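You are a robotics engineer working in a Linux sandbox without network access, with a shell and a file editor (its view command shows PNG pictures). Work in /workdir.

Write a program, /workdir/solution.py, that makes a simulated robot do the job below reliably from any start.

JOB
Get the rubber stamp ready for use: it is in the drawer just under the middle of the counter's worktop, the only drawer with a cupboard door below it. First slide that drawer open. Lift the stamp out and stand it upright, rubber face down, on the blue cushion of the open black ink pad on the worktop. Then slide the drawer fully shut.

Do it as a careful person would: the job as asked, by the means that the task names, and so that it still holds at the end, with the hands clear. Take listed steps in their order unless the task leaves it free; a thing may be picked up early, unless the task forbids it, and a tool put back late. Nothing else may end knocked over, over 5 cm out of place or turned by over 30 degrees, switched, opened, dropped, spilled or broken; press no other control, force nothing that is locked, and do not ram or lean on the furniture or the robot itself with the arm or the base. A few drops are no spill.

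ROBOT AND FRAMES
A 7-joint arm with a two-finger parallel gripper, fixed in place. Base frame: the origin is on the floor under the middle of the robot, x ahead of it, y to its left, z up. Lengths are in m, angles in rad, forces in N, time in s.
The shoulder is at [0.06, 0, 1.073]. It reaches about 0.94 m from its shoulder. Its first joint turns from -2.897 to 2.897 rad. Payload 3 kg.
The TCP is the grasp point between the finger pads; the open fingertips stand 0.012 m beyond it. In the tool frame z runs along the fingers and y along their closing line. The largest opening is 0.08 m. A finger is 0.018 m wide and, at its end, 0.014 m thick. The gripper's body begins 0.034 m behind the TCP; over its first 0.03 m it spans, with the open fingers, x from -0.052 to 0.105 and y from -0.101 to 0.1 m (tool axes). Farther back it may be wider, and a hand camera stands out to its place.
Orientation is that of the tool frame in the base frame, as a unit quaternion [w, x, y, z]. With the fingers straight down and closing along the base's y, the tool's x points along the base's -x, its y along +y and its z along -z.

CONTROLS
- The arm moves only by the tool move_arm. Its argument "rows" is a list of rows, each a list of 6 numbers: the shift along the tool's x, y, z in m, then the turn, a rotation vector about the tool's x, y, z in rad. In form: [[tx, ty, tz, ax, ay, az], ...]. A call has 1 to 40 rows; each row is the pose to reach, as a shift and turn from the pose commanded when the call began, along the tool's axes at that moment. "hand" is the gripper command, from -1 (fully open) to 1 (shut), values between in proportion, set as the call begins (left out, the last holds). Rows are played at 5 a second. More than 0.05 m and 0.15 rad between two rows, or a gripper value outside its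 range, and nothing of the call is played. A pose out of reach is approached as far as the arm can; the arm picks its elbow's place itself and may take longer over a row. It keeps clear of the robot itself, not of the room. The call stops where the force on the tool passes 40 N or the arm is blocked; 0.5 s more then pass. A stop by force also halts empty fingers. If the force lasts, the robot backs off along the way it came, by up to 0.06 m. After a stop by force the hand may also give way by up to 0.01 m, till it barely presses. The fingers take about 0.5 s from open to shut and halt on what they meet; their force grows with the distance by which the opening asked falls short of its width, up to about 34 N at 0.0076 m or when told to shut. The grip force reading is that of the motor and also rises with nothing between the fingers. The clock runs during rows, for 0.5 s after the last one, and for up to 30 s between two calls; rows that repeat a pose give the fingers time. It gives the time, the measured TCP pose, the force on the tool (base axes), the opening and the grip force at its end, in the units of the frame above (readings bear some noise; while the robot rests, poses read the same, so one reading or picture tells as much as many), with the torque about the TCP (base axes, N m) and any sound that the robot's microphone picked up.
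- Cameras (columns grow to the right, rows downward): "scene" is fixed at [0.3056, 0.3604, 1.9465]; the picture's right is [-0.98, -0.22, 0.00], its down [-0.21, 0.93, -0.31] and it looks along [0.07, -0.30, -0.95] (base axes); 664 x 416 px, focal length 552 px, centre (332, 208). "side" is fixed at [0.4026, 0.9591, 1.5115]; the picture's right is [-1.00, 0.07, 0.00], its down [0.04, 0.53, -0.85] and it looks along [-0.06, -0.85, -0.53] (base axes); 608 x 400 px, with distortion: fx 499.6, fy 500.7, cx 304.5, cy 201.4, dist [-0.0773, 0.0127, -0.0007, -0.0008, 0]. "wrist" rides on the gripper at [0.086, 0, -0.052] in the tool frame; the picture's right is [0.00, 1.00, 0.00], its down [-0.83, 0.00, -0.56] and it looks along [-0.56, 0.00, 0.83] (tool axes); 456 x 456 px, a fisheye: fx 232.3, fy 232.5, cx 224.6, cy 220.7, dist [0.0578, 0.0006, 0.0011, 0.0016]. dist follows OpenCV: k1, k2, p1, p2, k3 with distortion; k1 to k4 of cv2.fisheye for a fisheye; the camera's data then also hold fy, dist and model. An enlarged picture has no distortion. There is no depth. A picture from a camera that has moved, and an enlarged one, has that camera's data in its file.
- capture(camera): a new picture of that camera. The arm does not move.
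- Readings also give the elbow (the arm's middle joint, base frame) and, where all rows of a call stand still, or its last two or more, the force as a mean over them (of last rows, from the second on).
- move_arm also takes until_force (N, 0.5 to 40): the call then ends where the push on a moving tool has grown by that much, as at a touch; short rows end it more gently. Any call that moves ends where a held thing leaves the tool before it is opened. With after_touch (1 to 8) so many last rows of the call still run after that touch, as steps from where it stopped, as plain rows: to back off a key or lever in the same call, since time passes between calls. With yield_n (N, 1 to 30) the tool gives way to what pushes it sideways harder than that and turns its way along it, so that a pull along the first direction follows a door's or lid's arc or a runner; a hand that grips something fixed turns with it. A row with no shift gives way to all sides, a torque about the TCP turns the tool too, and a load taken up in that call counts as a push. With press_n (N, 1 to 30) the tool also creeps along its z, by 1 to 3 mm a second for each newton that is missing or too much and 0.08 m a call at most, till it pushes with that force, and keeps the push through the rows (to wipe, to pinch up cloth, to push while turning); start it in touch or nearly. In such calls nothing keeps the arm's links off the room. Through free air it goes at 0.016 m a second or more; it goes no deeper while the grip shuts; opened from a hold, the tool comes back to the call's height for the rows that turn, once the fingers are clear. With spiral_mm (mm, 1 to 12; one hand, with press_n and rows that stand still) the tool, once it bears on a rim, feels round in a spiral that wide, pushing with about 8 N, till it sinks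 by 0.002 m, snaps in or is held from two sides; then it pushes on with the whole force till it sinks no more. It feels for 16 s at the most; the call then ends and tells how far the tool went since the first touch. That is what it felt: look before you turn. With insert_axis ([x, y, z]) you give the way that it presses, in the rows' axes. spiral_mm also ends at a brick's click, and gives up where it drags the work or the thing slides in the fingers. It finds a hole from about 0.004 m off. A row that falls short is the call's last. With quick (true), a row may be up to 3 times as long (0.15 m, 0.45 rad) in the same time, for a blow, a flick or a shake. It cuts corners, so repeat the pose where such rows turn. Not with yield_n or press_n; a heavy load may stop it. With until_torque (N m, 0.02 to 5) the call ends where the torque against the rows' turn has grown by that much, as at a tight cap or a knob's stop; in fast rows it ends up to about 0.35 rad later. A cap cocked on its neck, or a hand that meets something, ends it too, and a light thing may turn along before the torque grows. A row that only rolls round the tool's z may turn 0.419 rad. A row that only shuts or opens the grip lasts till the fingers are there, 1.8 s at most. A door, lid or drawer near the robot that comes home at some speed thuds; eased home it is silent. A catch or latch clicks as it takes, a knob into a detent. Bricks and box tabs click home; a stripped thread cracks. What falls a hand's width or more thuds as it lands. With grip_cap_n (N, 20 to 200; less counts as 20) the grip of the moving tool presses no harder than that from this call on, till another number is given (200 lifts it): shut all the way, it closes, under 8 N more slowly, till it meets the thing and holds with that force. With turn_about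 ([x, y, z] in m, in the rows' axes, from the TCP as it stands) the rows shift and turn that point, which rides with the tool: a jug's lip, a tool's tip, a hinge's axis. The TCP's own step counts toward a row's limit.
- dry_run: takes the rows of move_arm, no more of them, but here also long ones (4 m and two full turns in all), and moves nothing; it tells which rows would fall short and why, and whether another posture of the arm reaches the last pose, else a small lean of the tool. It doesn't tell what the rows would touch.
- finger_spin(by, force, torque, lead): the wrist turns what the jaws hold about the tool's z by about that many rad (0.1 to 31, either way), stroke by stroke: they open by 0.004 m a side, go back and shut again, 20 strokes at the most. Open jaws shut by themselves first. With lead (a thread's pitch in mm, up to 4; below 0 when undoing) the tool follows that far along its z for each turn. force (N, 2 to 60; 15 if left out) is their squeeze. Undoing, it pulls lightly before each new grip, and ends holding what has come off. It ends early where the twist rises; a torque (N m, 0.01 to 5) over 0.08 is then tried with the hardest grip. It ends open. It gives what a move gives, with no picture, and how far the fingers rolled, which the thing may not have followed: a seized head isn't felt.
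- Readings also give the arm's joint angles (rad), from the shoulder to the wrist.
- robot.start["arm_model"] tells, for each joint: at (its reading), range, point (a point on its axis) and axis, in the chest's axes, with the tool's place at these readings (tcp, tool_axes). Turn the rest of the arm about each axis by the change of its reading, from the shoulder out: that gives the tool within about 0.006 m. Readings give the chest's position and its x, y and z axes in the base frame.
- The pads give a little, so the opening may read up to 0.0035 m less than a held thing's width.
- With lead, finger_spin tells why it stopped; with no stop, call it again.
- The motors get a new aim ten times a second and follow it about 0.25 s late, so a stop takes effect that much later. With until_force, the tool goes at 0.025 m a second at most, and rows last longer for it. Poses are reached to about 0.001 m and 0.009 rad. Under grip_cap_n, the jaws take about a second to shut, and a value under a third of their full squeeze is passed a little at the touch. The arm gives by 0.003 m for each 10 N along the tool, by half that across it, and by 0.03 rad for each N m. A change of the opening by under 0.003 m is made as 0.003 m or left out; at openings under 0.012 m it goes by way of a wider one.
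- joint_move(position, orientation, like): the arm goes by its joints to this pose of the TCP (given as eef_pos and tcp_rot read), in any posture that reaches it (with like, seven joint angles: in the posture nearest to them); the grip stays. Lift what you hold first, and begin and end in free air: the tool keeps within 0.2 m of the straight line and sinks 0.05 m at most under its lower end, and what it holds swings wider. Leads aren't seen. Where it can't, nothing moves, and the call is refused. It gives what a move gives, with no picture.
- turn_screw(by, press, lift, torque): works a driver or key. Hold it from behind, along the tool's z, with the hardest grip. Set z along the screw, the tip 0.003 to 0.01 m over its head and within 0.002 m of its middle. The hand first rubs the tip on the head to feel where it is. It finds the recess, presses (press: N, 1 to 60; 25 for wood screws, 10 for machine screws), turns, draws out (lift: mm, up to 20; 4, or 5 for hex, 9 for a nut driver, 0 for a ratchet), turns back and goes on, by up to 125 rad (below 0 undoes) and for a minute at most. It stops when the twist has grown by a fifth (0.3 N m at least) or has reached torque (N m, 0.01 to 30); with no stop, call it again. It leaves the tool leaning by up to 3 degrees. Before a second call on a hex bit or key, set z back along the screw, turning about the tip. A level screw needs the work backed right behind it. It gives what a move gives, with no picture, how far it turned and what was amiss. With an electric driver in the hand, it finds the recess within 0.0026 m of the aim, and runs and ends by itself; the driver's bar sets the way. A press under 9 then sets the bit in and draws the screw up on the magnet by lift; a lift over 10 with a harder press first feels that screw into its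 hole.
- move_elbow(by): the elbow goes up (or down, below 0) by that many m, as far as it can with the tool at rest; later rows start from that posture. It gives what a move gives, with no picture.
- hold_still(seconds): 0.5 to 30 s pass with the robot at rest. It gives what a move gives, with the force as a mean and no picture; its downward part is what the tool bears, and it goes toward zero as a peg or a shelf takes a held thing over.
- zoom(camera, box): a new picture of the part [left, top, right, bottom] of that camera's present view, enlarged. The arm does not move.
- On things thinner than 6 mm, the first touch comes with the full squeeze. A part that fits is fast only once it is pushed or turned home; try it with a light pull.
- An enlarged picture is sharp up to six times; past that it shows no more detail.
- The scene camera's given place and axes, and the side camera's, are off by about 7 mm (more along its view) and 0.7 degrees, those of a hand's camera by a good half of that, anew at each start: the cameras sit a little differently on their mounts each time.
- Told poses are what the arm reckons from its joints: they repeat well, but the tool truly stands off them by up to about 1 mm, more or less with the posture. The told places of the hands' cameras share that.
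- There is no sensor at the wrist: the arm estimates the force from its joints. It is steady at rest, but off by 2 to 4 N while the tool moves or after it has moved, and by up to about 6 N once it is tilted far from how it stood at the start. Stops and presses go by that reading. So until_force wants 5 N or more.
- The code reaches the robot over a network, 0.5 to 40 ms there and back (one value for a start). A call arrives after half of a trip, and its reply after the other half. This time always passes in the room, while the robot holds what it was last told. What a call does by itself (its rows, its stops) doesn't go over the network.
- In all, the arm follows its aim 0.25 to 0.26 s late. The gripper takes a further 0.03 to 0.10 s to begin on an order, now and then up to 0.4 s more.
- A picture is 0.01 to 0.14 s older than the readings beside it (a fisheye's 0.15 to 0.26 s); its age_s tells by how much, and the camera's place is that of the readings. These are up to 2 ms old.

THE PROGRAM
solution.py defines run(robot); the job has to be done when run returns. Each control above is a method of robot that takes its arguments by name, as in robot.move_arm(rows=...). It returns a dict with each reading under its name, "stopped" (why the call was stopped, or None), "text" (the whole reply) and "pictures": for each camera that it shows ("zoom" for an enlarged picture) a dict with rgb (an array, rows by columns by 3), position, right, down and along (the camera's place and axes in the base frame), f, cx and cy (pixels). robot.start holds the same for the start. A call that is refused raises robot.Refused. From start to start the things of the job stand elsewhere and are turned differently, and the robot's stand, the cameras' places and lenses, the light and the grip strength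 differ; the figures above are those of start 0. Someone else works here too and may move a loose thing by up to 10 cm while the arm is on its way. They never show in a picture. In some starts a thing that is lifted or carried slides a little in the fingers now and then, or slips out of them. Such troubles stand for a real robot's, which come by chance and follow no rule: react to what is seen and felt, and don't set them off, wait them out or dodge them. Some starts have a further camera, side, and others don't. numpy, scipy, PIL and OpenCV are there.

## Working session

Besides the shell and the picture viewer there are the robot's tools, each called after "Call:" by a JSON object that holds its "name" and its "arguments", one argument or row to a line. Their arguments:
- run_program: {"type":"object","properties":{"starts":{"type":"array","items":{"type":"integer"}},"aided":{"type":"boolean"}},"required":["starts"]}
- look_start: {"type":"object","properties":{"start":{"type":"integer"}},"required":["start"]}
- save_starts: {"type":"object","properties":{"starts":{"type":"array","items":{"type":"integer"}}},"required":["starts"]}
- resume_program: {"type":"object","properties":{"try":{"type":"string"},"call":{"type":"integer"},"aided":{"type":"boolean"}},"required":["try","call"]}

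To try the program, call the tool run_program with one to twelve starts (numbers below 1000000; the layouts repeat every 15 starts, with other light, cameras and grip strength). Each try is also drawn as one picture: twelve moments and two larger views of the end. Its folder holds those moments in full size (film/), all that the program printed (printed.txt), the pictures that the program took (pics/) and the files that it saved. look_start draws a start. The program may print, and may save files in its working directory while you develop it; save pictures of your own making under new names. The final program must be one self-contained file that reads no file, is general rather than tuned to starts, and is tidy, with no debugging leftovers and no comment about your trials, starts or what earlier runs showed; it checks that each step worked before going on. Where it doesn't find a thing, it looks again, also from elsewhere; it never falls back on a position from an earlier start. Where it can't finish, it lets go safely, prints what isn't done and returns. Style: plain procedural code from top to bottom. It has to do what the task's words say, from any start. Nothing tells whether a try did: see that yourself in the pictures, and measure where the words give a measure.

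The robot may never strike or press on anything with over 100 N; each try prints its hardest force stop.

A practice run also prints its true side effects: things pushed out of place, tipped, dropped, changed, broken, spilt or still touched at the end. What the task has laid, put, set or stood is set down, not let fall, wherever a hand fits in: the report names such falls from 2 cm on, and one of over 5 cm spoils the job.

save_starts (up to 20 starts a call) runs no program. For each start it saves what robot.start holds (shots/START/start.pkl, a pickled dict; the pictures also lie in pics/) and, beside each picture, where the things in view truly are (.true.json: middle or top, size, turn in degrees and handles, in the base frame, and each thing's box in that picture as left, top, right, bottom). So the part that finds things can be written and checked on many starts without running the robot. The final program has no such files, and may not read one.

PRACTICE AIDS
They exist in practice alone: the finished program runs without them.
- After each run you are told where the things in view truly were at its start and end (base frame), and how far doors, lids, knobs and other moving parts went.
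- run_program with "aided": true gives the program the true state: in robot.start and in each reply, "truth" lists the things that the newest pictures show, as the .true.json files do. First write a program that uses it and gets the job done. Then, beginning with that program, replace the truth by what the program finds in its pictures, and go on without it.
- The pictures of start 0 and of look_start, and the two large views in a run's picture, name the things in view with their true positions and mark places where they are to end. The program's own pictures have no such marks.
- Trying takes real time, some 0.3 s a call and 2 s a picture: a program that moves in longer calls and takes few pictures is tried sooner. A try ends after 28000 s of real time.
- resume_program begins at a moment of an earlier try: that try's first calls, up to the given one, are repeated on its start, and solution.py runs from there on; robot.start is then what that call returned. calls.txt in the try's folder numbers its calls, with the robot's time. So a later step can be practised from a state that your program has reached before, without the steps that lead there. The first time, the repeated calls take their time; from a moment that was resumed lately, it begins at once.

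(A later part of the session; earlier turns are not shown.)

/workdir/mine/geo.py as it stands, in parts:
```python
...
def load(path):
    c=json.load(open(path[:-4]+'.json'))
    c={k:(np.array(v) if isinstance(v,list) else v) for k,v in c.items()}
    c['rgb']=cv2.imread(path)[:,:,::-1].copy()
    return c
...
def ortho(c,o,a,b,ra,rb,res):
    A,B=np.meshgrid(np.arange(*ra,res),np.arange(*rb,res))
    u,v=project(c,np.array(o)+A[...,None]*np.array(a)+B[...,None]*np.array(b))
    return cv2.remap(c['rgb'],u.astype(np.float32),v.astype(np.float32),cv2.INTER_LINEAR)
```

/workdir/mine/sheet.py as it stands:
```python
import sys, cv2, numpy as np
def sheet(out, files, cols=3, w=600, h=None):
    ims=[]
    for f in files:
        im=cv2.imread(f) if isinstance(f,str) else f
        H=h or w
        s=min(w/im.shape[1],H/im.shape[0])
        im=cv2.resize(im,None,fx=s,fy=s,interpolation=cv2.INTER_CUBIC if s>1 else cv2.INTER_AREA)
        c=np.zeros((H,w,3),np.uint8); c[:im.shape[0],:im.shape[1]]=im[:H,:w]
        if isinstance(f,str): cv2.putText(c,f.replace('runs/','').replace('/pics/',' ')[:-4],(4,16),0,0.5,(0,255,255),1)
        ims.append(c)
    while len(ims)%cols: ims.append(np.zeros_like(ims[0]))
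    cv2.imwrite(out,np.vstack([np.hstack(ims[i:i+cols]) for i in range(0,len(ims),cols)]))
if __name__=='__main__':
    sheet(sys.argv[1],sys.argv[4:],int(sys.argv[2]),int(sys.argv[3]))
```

```bash
cd /workdir; cut -c1-900 runs/013_start6/log.txt | grep -v "^jm\|^swing" | tail -n 14; for s in 0 1 2 3 4 5 7; do echo == $s; grep "^STAMP \(gripped\|lifted\|carried\|over\|down\)" runs/013_start$s/log.txt | sed "s/'name': 'rubber stamp', //; s/'size': [^]]*\], //; s/'handles.*tcp//"; done
```

```text
       [ 0.469, -0.883, -0.   ],
       [-0.   ,  0.   , -1.   ]]), target=(array([ 0.688, -0.177,  0.924]), array([[ 0.602,  0.799,  0.   ],
       [-0.799,  0.602,  0.   ],
       [ 0.   ,  0.   ,  1.   ]])), posture=array([ 0.434, -0.204, -0.041,  2.426, -0.01 ,  0.919, -1.432]), merit=np.float64(0.8999994678151825), worth=np.float64(0.8563662365153242))
STAMP hover {'name': 'rubber stamp', 'centre': [0.485, 0.176, 0.798], 'size': [0.062, 0.032, 0.078], 'yaw': -103.0, 'tilt': 0, 'foot_top_z': [0.759, 0.837], 'handles': [[0.485, 0.176, 0.82]]} tcp [0.485 0.177 1.025] [0.001 0.001 0.227]
go [0.485 0.176 1.025] {} -> t=41.1 [0.4856, 0.1759, 1.0252] F=[-0.6, -0.2, 0.4] gap=0.08 q=[0.438, -0.201, -0.045, 2.423, -0.01, 0.925, -1.438]  
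go [0.485 0.176 0.863] {} -> t=42.8 [0.4846, 0.1751, 0.8624] F=[0.3, -0.3, 0.5] gap=0.08 q=[0.429, 0.136, -0.037, 2.534, 0.012, 0.475, -1.456]  
STAMP near {'name': 'rubber stamp', 'centre': [0.485, 0.176, 0.798], 'size': [0.062, 0.032, 0.078], 'yaw': -103.0, 'tilt': 0, 'foot_top_z': [0.759, 0.837], 'handles': [[0.485, 0.176, 0.82]]} tcp [0.485 0.176 0.863] [ 0.    -0.     0.064]
go [0.485 0.176 0.863] {} -> t=43.5 [0.4846, 0.1751, 0.8626] F=[0.4, -0.3, 0.5] gap=0.08 q=[0.429, 0.136, -0.037, 2.534, 0.012, 0.475, -1.456]  
go [0.485 0.176 0.823] {} -> t=45.1 [0.4849, 0.1753, 0.8223] F=[-0.7, -0.5, 1.5] gap=0.08 q=[0.421, 0.25, -0.026, 2.525, 0.019, 0.37, -1.461]  
jaws 0 {} -> t=46.6 [0.4844, 0.175, 0.8224] F=[-0.7, -0.1, 1.0] gap=0.0295 q=[0.421, 0.248, -0.026, 2.527, 0.019, 0.37, -1.461]  
STAMP gripped {'name': 'rubber stamp', 'centre': [0.484, 0.175, 0.799], 'size': [0.062, 0.032, 0.078], 'yaw': -103.0, 'tilt': 0, 'foot_top_z': [0.759, 0.838], 'handles': [[0.484, 0.175, 0.82]]} tcp [0.485 0.176 0.823] [0.001 0.001 0.023]
go [0.485 0.176 0.863] {} -> t=47.8 [0.4838, 0.175, 0.8621] F=[0.9, -0.4, -1.1] gap=0.0295 q=[0.419, 0.136, -0.026, 2.538, 0.009, 0.475, -1.452]  
go [0.485 0.176 1.025] {} -> t=49.2 [0.4845, 0.1752, 0.945] F=[0.8, 0.5, -1.1] gap=0.0 q=[0.412, -0.063, -0.021, 2.508, -0.002, 0.702, -1.445] stopped in row 5: the held thing left the tool; the commanded pose is now the measured one ['stopped in row 5: the held thing left the tool; the commanded pose is now the measured one']
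== 0
STAMP gripped {'centre': [0.31, 0.344, 0.799], 'yaw': -46.0, 'tilt': 0, 'foot_top_z': [0.759, 0.838],  [0.309 0.344 0.823] [ 0.001 -0.     0.023]
STAMP lifted {'centre': [0.309, 0.344, 1.001], 'yaw': -46.0, 'tilt': 0, 'foot_top_z': [0.962, 1.04],  [0.309 0.344 1.025] [ 0.    -0.     0.024]
STAMP carried {'centre': [0.736, -0.054, 1.003], 'yaw': -41.0, 'tilt': 1, 'foot_top_z': [0.964, 1.042],  [ 0.736 -0.055  1.027] [ 0.    -0.001  0.024]
STAMP over {'centre': [0.737, -0.052, 0.975], 'yaw': -40.0, 'tilt': 1, 'foot_top_z': [0.936, 1.014],  [ 0.737 -0.053  1.   ] [-0.    -0.001  0.025]
STAMP down {'centre': [0.738, -0.052, 0.963], 'yaw': -40.0, 'tilt': 1, 'foot_top_z': [0.924, 1.002],  [ 0.737 -0.052  0.987] [ 0.001 -0.001  0.024]
== 1
STAMP gripped {'centre': [0.622, 0.234, 0.799], 'yaw': 51.0, 'tilt': 0, 'foot_top_z': [0.759, 0.838],  [0.622 0.234 0.823] [0.    0.    0.023]
STAMP lifted {'centre': [0.622, 0.234, 1.0], 'yaw': 51.0, 'tilt': 0, 'foot_top_z': [0.961, 1.039],  [0.622 0.234 1.025] [0.    0.    0.025]
STAMP carried {'centre': [0.605, -0.174, 1.003], 'yaw': 42.0, 'tilt': 0, 'foot_top_z': [0.964, 1.042],  [ 0.606 -0.173  1.028] [-0.    -0.001  0.025]
STAMP over {'centre': [0.606, -0.173, 0.975], 'yaw': 42.0, 'tilt': 0, 'foot_top_z': [0.936, 1.014],  [ 0.606 -0.173  1.   ] [0.    0.    0.025]
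STAMP down {'centre': [0.606, -0.173, 0.963], 'yaw': 42.0, 'tilt': 0, 'foot_top_z': [0.924, 1.002],  [ 0.606 -0.173  0.987] [-0.     0.     0.024]
== 2
STAMP gripped {'centre': [0.275, 0.502, 0.799], 'yaw': -106.0, 'tilt': 0, 'foot_top_z': [0.759, 0.838],  [0.275 0.502 0.823] [0.    0.    0.023]
STAMP lifted {'centre': [0.276, 0.502, 1.001], 'yaw': -106.0, 'tilt': 0, 'foot_top_z': [0.962, 1.04],  [0.275 0.502 1.025] [-0.001 -0.     0.024]
STAMP carried {'centre': [0.736, 0.192, 1.001], 'yaw': -141.0, 'tilt': 0, 'foot_top_z': [0.962, 1.04],  [0.736 0.192 1.025] [-0.    -0.     0.024]
STAMP over {'centre': [0.736, 0.193, 0.975], 'yaw': -141.0, 'tilt': 0, 'foot_top_z': [0.936, 1.014],  [0.736 0.194 1.   ] [-0.001 -0.001  0.025]
STAMP down {'centre': [0.736, 0.193, 0.963], 'yaw': -141.0, 'tilt': 0, 'foot_top_z': [0.924, 1.002],  [0.735 0.194 0.987] [-0.001 -0.     0.024]
== 3
STAMP gripped {'centre': [0.523, 0.567, 0.799], 'yaw': -88.0, 'tilt': 0, 'foot_top_z': [0.759, 0.838],  [0.521 0.567 0.822] [-0.016  0.001  0.016]
STAMP lifted {'centre': [0.48, 0.552, 1.002], 'yaw': -88.0, 'tilt': 0, 'foot_top_z': [0.963, 1.041],  [0.478 0.552 1.025] [-0.016  0.001  0.016]
STAMP carried {'centre': [0.388, 0.448, 1.002], 'yaw': -120.0, 'tilt': 0, 'foot_top_z': [0.963, 1.041],  [0.386 0.449 1.025] [-0.016  0.001  0.016]
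STAMP over {'centre': [0.419, 0.447, 0.81], 'yaw': -120.0, 'tilt': 0, 'foot_top_z': [0.771, 0.849],  [0.416 0.448 0.834] [-0.017  0.001  0.017]
STAMP down {'centre': [0.418, 0.448, 0.799], 'yaw': -120.0, 'tilt': 0, 'foot_top_z': [0.759, 0.838],  [0.416 0.449 0.822] [-0.016  0.001  0.017]
STAMP gripped {'centre': [0.418, 0.448, 0.799], 'yaw': -120.0, 'tilt': 0, 'foot_top_z': [0.759, 0.838],  [0.418 0.448 0.823] [ 0.    -0.     0.023]
STAMP lifted {'centre': [0.418, 0.447, 1.001], 'yaw': -120.0, 'tilt': 0, 'foot_top_z': [0.962, 1.04],  [0.418 0.448 1.025] [ 0.    -0.001  0.024]
STAMP carried {'centre': [0.754, 0.004, 1.002], 'yaw': -179.0, 'tilt': 0, 'foot_top_z': [0.963, 1.041],  [0.755 0.005 1.026] [-0.001 -0.002  0.024]
STAMP over {'centre': [0.753, 0.002, 0.976], 'yaw': -179.0, 'tilt': 0, 'foot_top_z': [0.937, 1.015],  [0.754 0.004 1.   ] [-0.001 -0.002  0.024]
STAMP down {'centre': [0.753, 0.002, 0.963], 'yaw': -179.0, 'tilt': 0, 'foot_top_z': [0.924, 1.002],  [0.754 0.004 0.987] [-0.001 -0.002  0.024]
== 4
STAMP gripped {'centre': [0.544, -0.208, 0.799], 'yaw': -13.0, 'tilt': 0, 'foot_top_z': [0.759, 0.838],  [ 0.545 -0.208  0.823] [ 0.    -0.001  0.023]
STAMP lifted {'centre': [0.544, -0.208, 1.001], 'yaw': -13.0, 'tilt': 0, 'foot_top_z': [0.962, 1.04],  [ 0.545 -0.208  1.025] [-0.    -0.001  0.024]
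STAMP carried {'centre': [0.007, -0.625, 1.005], 'yaw': -76.0, 'tilt': 0, 'foot_top_z': [0.966, 1.044],  [ 0.008 -0.625  1.029] [-0.001  0.     0.024]
STAMP over {'centre': [0.009, -0.626, 0.975], 'yaw': -75.0, 'tilt': 0, 'foot_top_z': [0.936, 1.014],  [ 0.009 -0.626  1.   ] [ 0.    -0.     0.025]
STAMP down {'centre': [0.009, -0.626, 0.963], 'yaw': -75.0, 'tilt': 0, 'foot_top_z': [0.924, 1.002],  [ 0.01  -0.626  0.987] [-0.001 -0.     0.024]
== 5
STAMP gripped {'centre': [0.192, 0.619, 0.799], 'yaw': -19.0, 'tilt': 1, 'foot_top_z': [0.759, 0.838],  [0.192 0.62  0.823] [ 0.    -0.001  0.023]
STAMP lifted {'centre': [0.194, 0.619, 1.001], 'yaw': -19.0, 'tilt': 1, 'foot_top_z': [0.962, 1.04],  [0.192 0.62  1.025] [-0.002 -0.001  0.024]
STAMP carried {'centre': [0.62, 0.238, 1.004], 'yaw': -22.0, 'tilt': 1, 'foot_top_z': [0.965, 1.043],  [0.619 0.238 1.028] [-0.001  0.     0.024]
STAMP over {'centre': [0.621, 0.238, 0.976], 'yaw': -22.0, 'tilt': 0, 'foot_top_z': [0.937, 1.015],  [0.619 0.238 1.   ] [-0.002  0.     0.024]
STAMP down {'centre': [0.62, 0.238, 0.963], 'yaw': -22.0, 'tilt': 0, 'foot_top_z': [0.924, 1.002],  [0.62  0.238 0.988] [-0.     0.     0.025]
== 7
STAMP gripped {'centre': [0.316, 0.683, 0.799], 'yaw': -127.0, 'tilt': 0, 'foot_top_z': [0.759, 0.838],  [0.316 0.682 0.822] [0.015 0.    0.017]
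STAMP lifted {'centre': [0.316, 0.654, 1.001], 'yaw': -127.0, 'tilt': 0, 'foot_top_z': [0.962, 1.04],  [0.316 0.653 1.025] [0.016 0.    0.017]
STAMP carried {'centre': [0.92, 0.078, 0.999], 'yaw': 172.0, 'tilt': 0, 'foot_top_z': [0.96, 1.039],  [0.919 0.079 1.023] [ 0.017 -0.001  0.017]
STAMP over {'centre': [0.944, 0.089, 0.976], 'yaw': 172.0, 'tilt': 0, 'foot_top_z': [0.937, 1.015],  [0.943 0.09  0.999] [ 0.016 -0.002  0.017]
STAMP down {'centre': [0.944, 0.089, 0.963], 'yaw': 172.0, 'tilt': 0, 'foot_top_z': [0.924, 1.002],  [0.943 0.089 0.986] [ 0.016 -0.     0.017]
```

View /workdir/runs/013_start6/film.png

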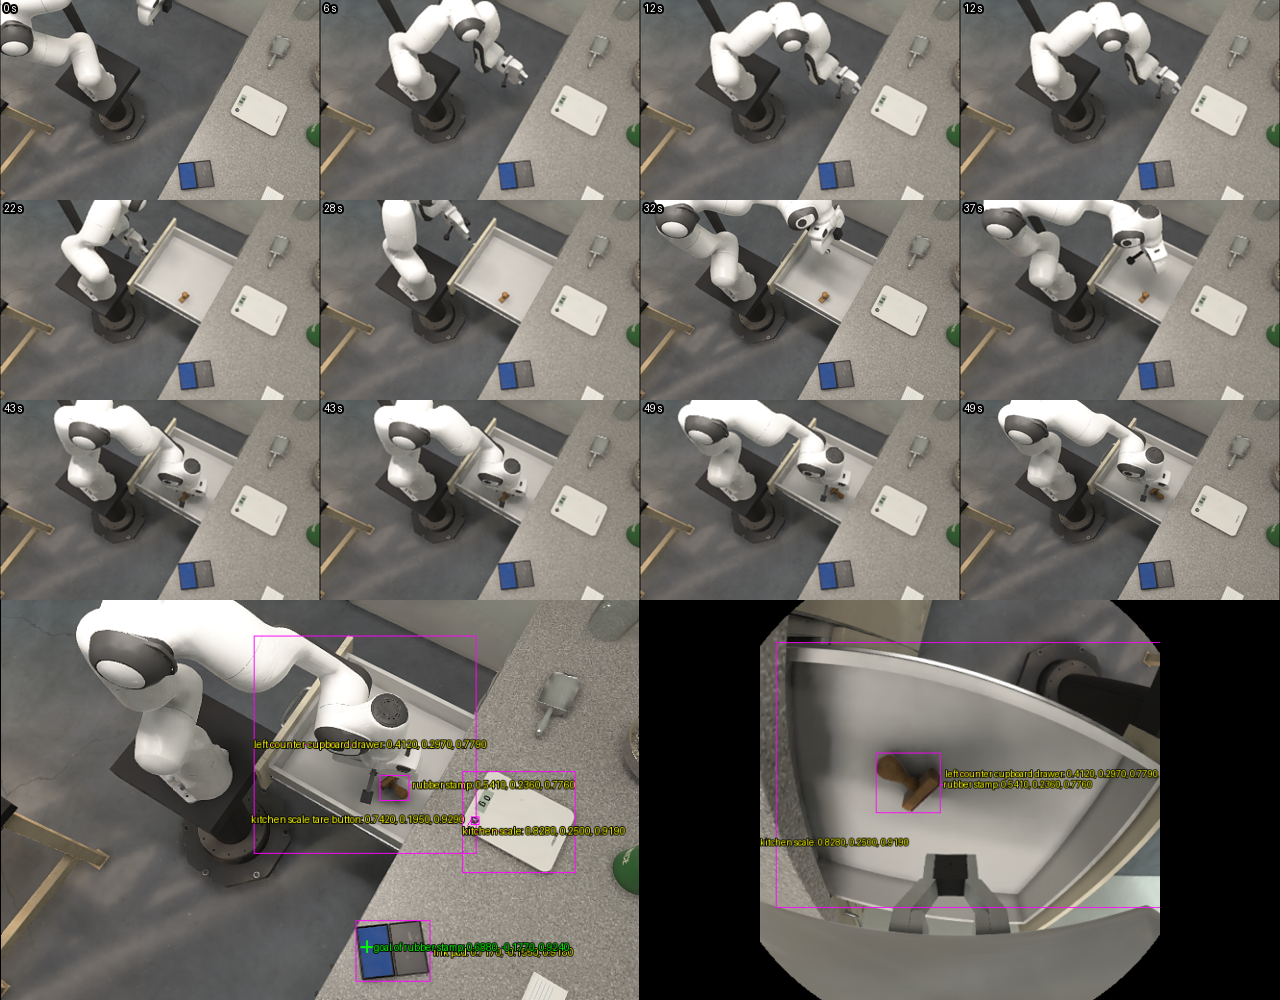

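```bash
cd /workdir && python3 - <<'E'
import sys; sys.path.insert(0,'mine')
from sheet import sheet
sheet('mine/a.png',[f'shots/{i+15*(i%4)}/pics/000_scene.png' for i in range(15)],3,560,352)
sheet('mine/b.png',[f'shots/{i+15*(i%4)}/pics/000_wrist.png' for i in range(15)],5,340,340)
E
ls shots/16/pics
```

```text
000_scene.json
000_scene.png
000_scene.true.json
000_side.json
000_side.png
000_side.true.json
000_wrist.json
000_wrist.png
000_wrist.true.json
```

View /workdir/mine/a.png

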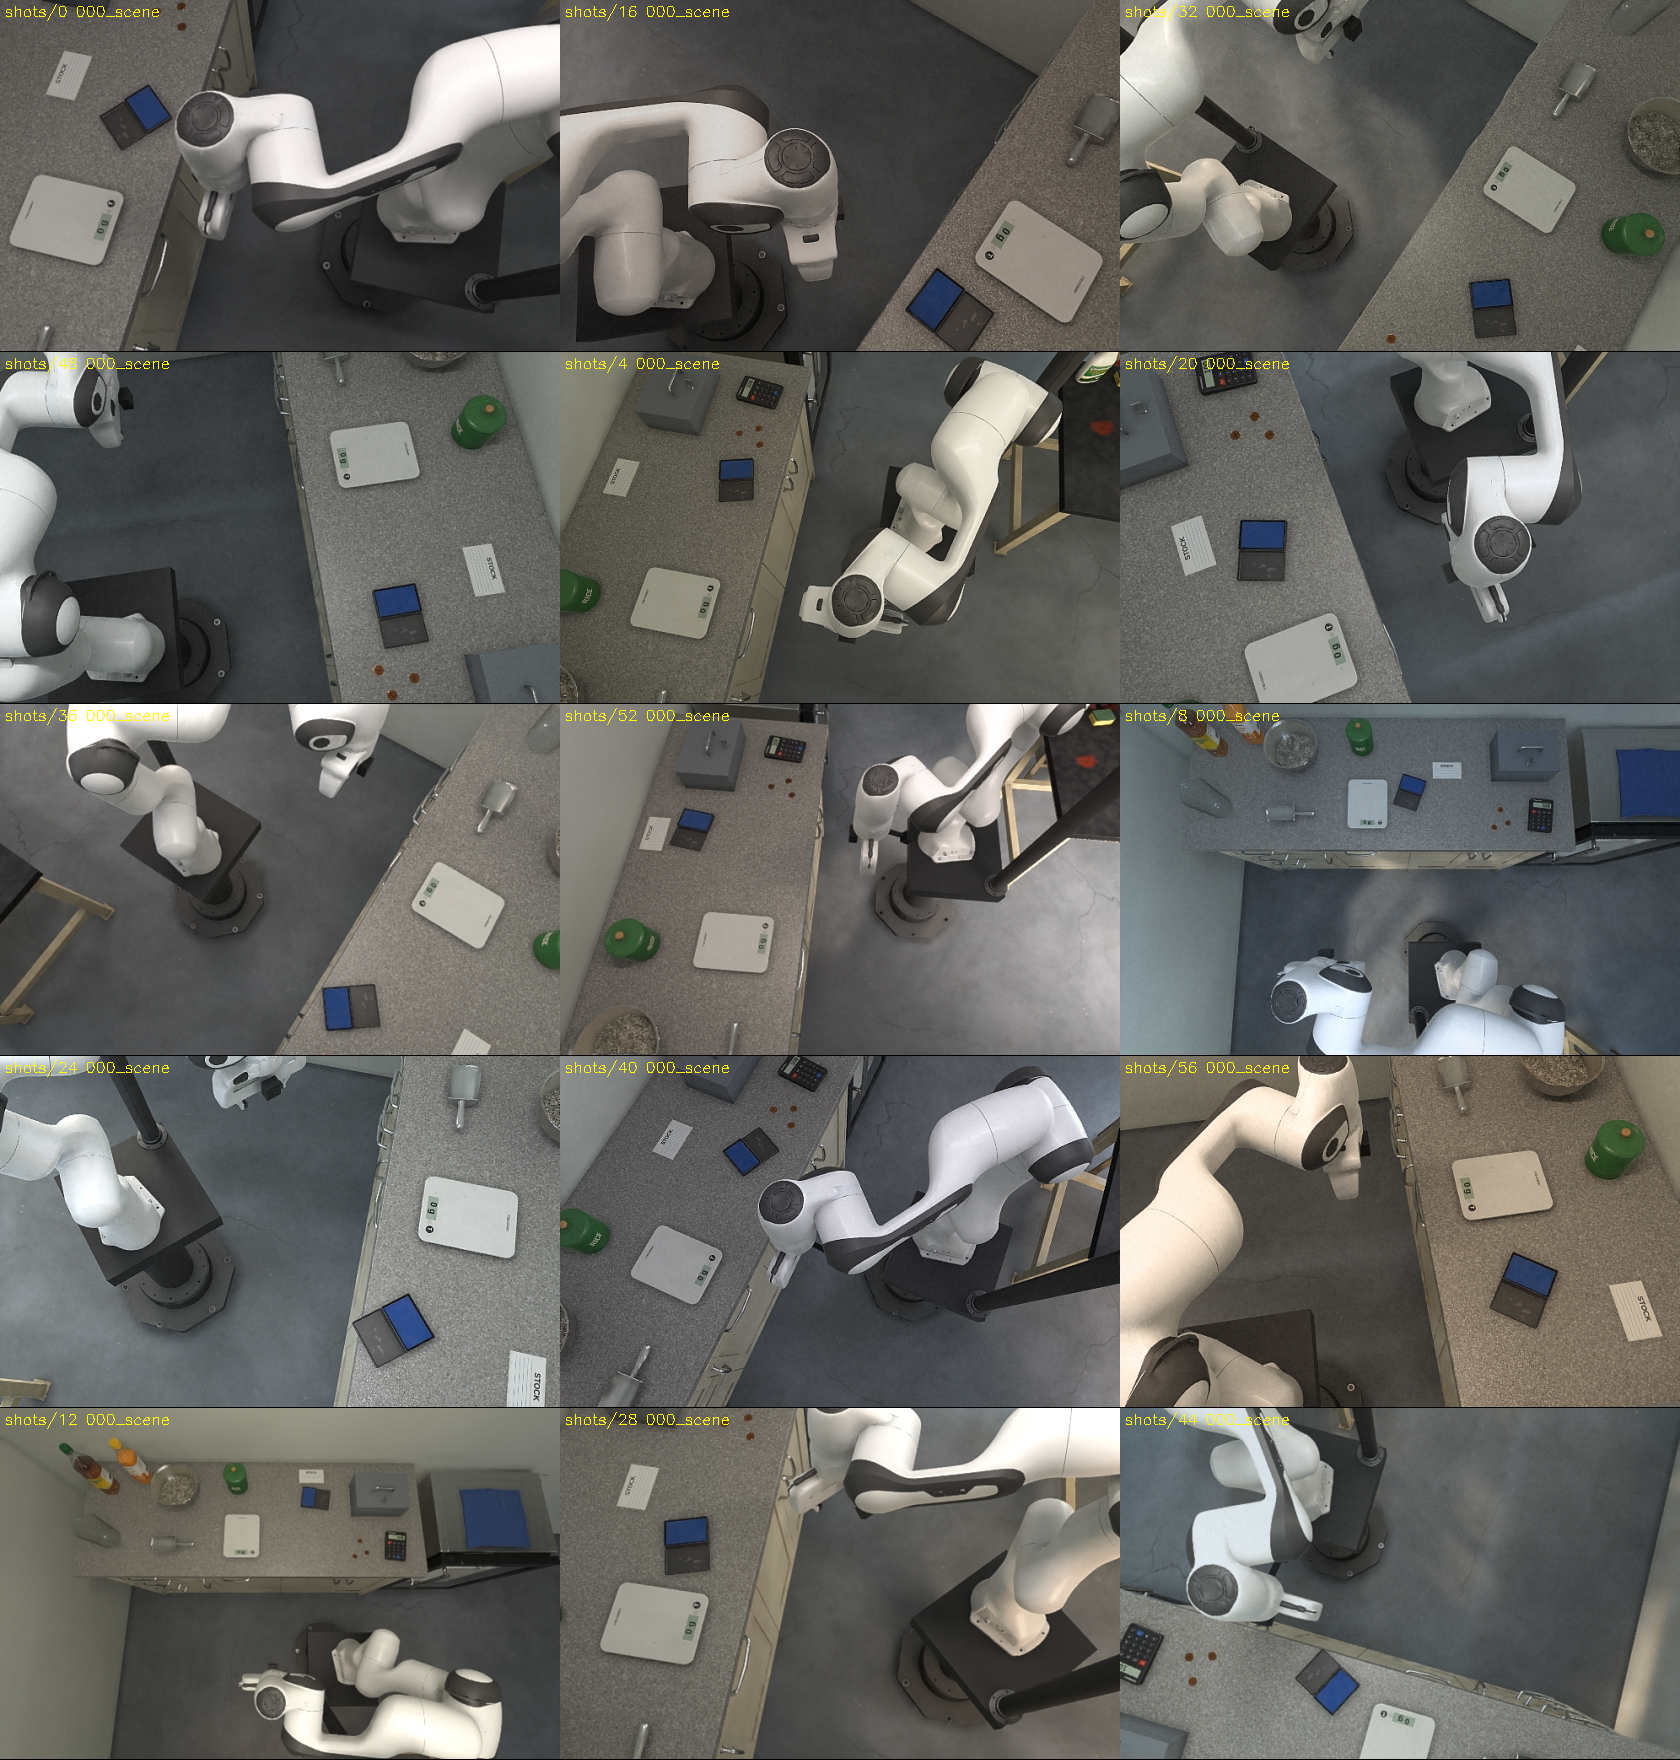

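View /workdir/mine/b.png

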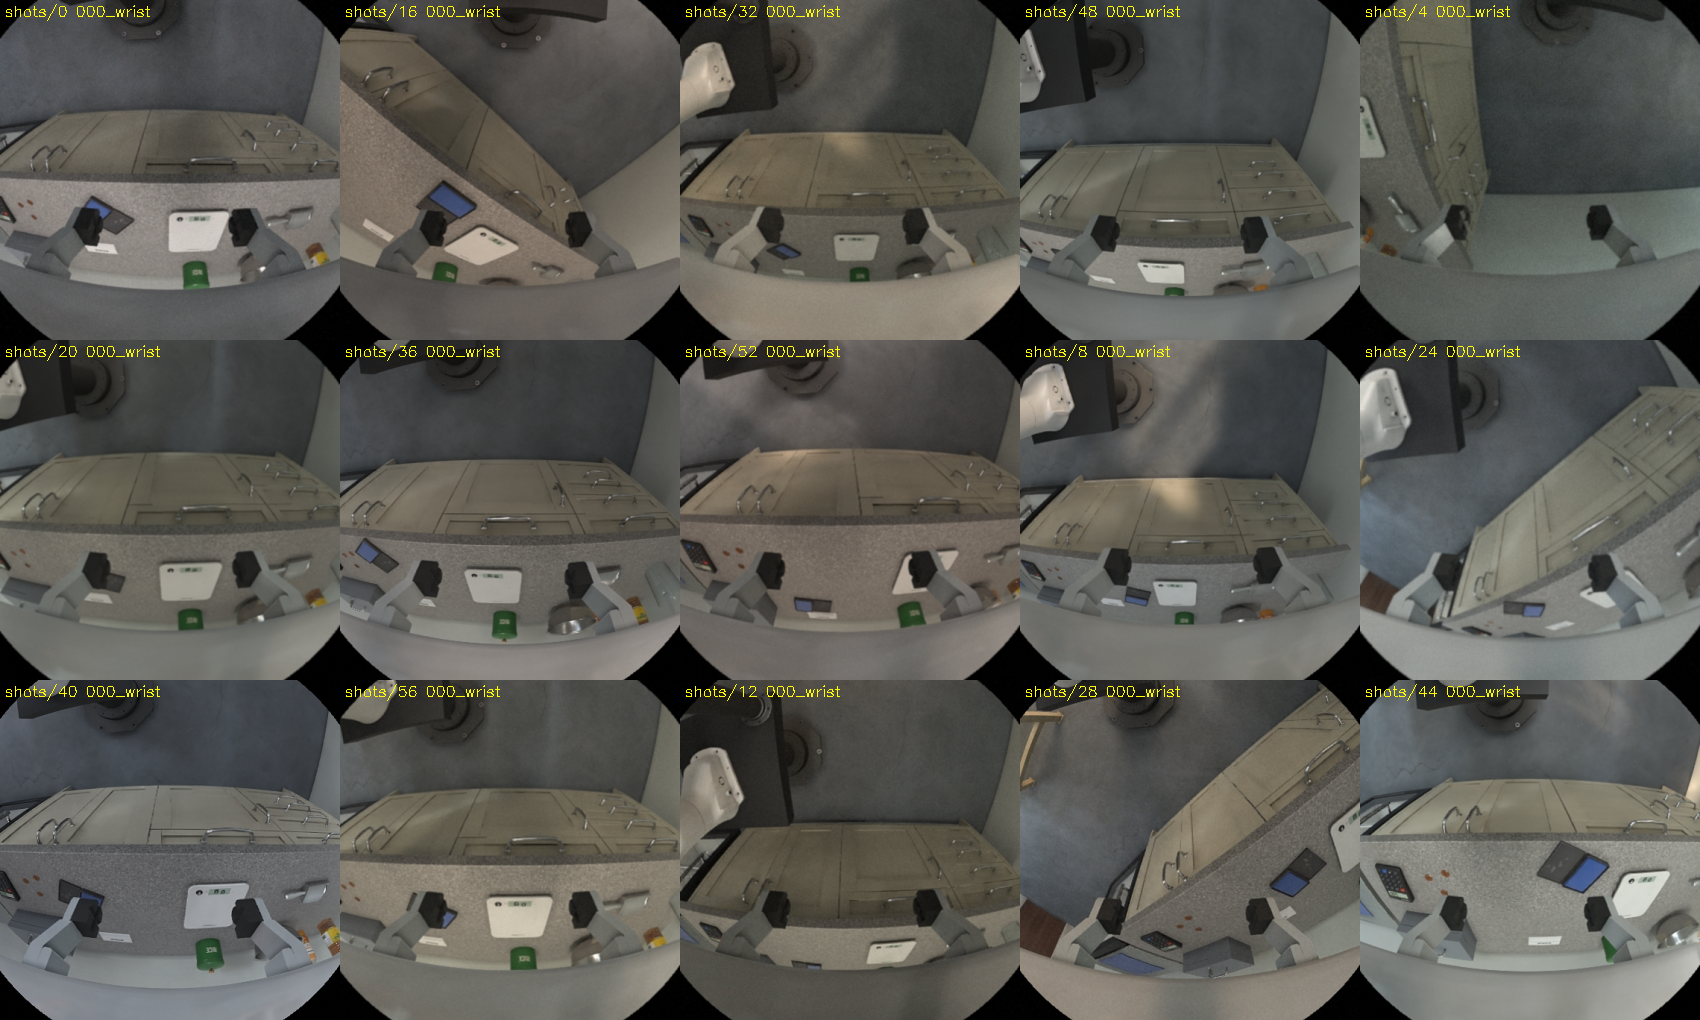

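```bash
cd /workdir && python3 - <<'E'
import sys,pickle; sys.path.insert(0,'mine')
from geo import *; from lay import LAY; from sheet import sheet
s=pickle.load(open('shots/3/start.pkl','rb'))
print(s.keys()); print({k:{a:(b if a!='rgb' else b.shape) for a,b in v.items()} for k,v in s['pictures'].items()})
ims=[]
for i in [0,16,32,48,36,8,40,12,28,56]:
    c=load(f'shots/{i}/pics/000_wrist.png'); L=LAY[i%15]
    o=L['h']*[1,1,0]+0.04*L['n']
    im=ortho(c,o,-L['v'],[0,0,-1],(-.8,.9),(-1.0,0.05),0.002)
    ims.append(im[:,:,::-1])
sheet('mine/a.png',ims,2,850,525)
E
```

```text
dict_keys(['stopped', 'text', 'time_s', 'eef_pos', 'tcp_rot', 'contact_force', 'moment', 'finger_gap', 'grasp_force', 'joint angles', 'elbow', 'chest position', 'chest axes', 'pictures', 'arm_model'])
{'scene': {'position': array([0.2479, 0.3967, 2.0725]), 'right': array([-0.5002, -0.8659,  0.    ]), 'down': array([-0.8443,  0.4877, -0.2219]), 'along': array([ 0.1922, -0.111 , -0.9751]), 'f': 353.3, 'cx': 332.0, 'cy': 208.0, 'age_s': 0.071, 'rgb': (416, 664, 3)}, 'wrist': {'position': array([0.2659, 0.1729, 1.212 ]), 'right': array([-6.0e-04,  1.0e+00,  2.5e-03]), 'down': array([ 0.8263, -0.0009,  0.5632]), 'along': array([ 0.5632,  0.0025, -0.8263]), 'f': 232.3, 'cx': 224.6, 'cy': 220.7, 'fy': 232.5, 'dist': array([0.0578, 0.0006, 0.0011, 0.0016]), 'model': 'fisheye', 'age_s': 0.22, 'rgb': (456, 456, 3)}, 'side': {'position': array([-0.0718,  1.2124,  1.9423]), 'right': array([-0.9251, -0.3797,  0.    ]), 'down': array([-0.2482,  0.6047, -0.7568]), 'along': array([ 0.2874, -0.7001, -0.6537]), 'f': 499.6, 'cx': 304.5, 'cy': 201.4, 'fy': 500.7, 'dist': array([-0.0773,  0.0127, -0.0007, -0.0008,  0.    ]), 'model': 'radial', 'age_s': 0.095, 'rgb': (400, 608, 3)}}
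```

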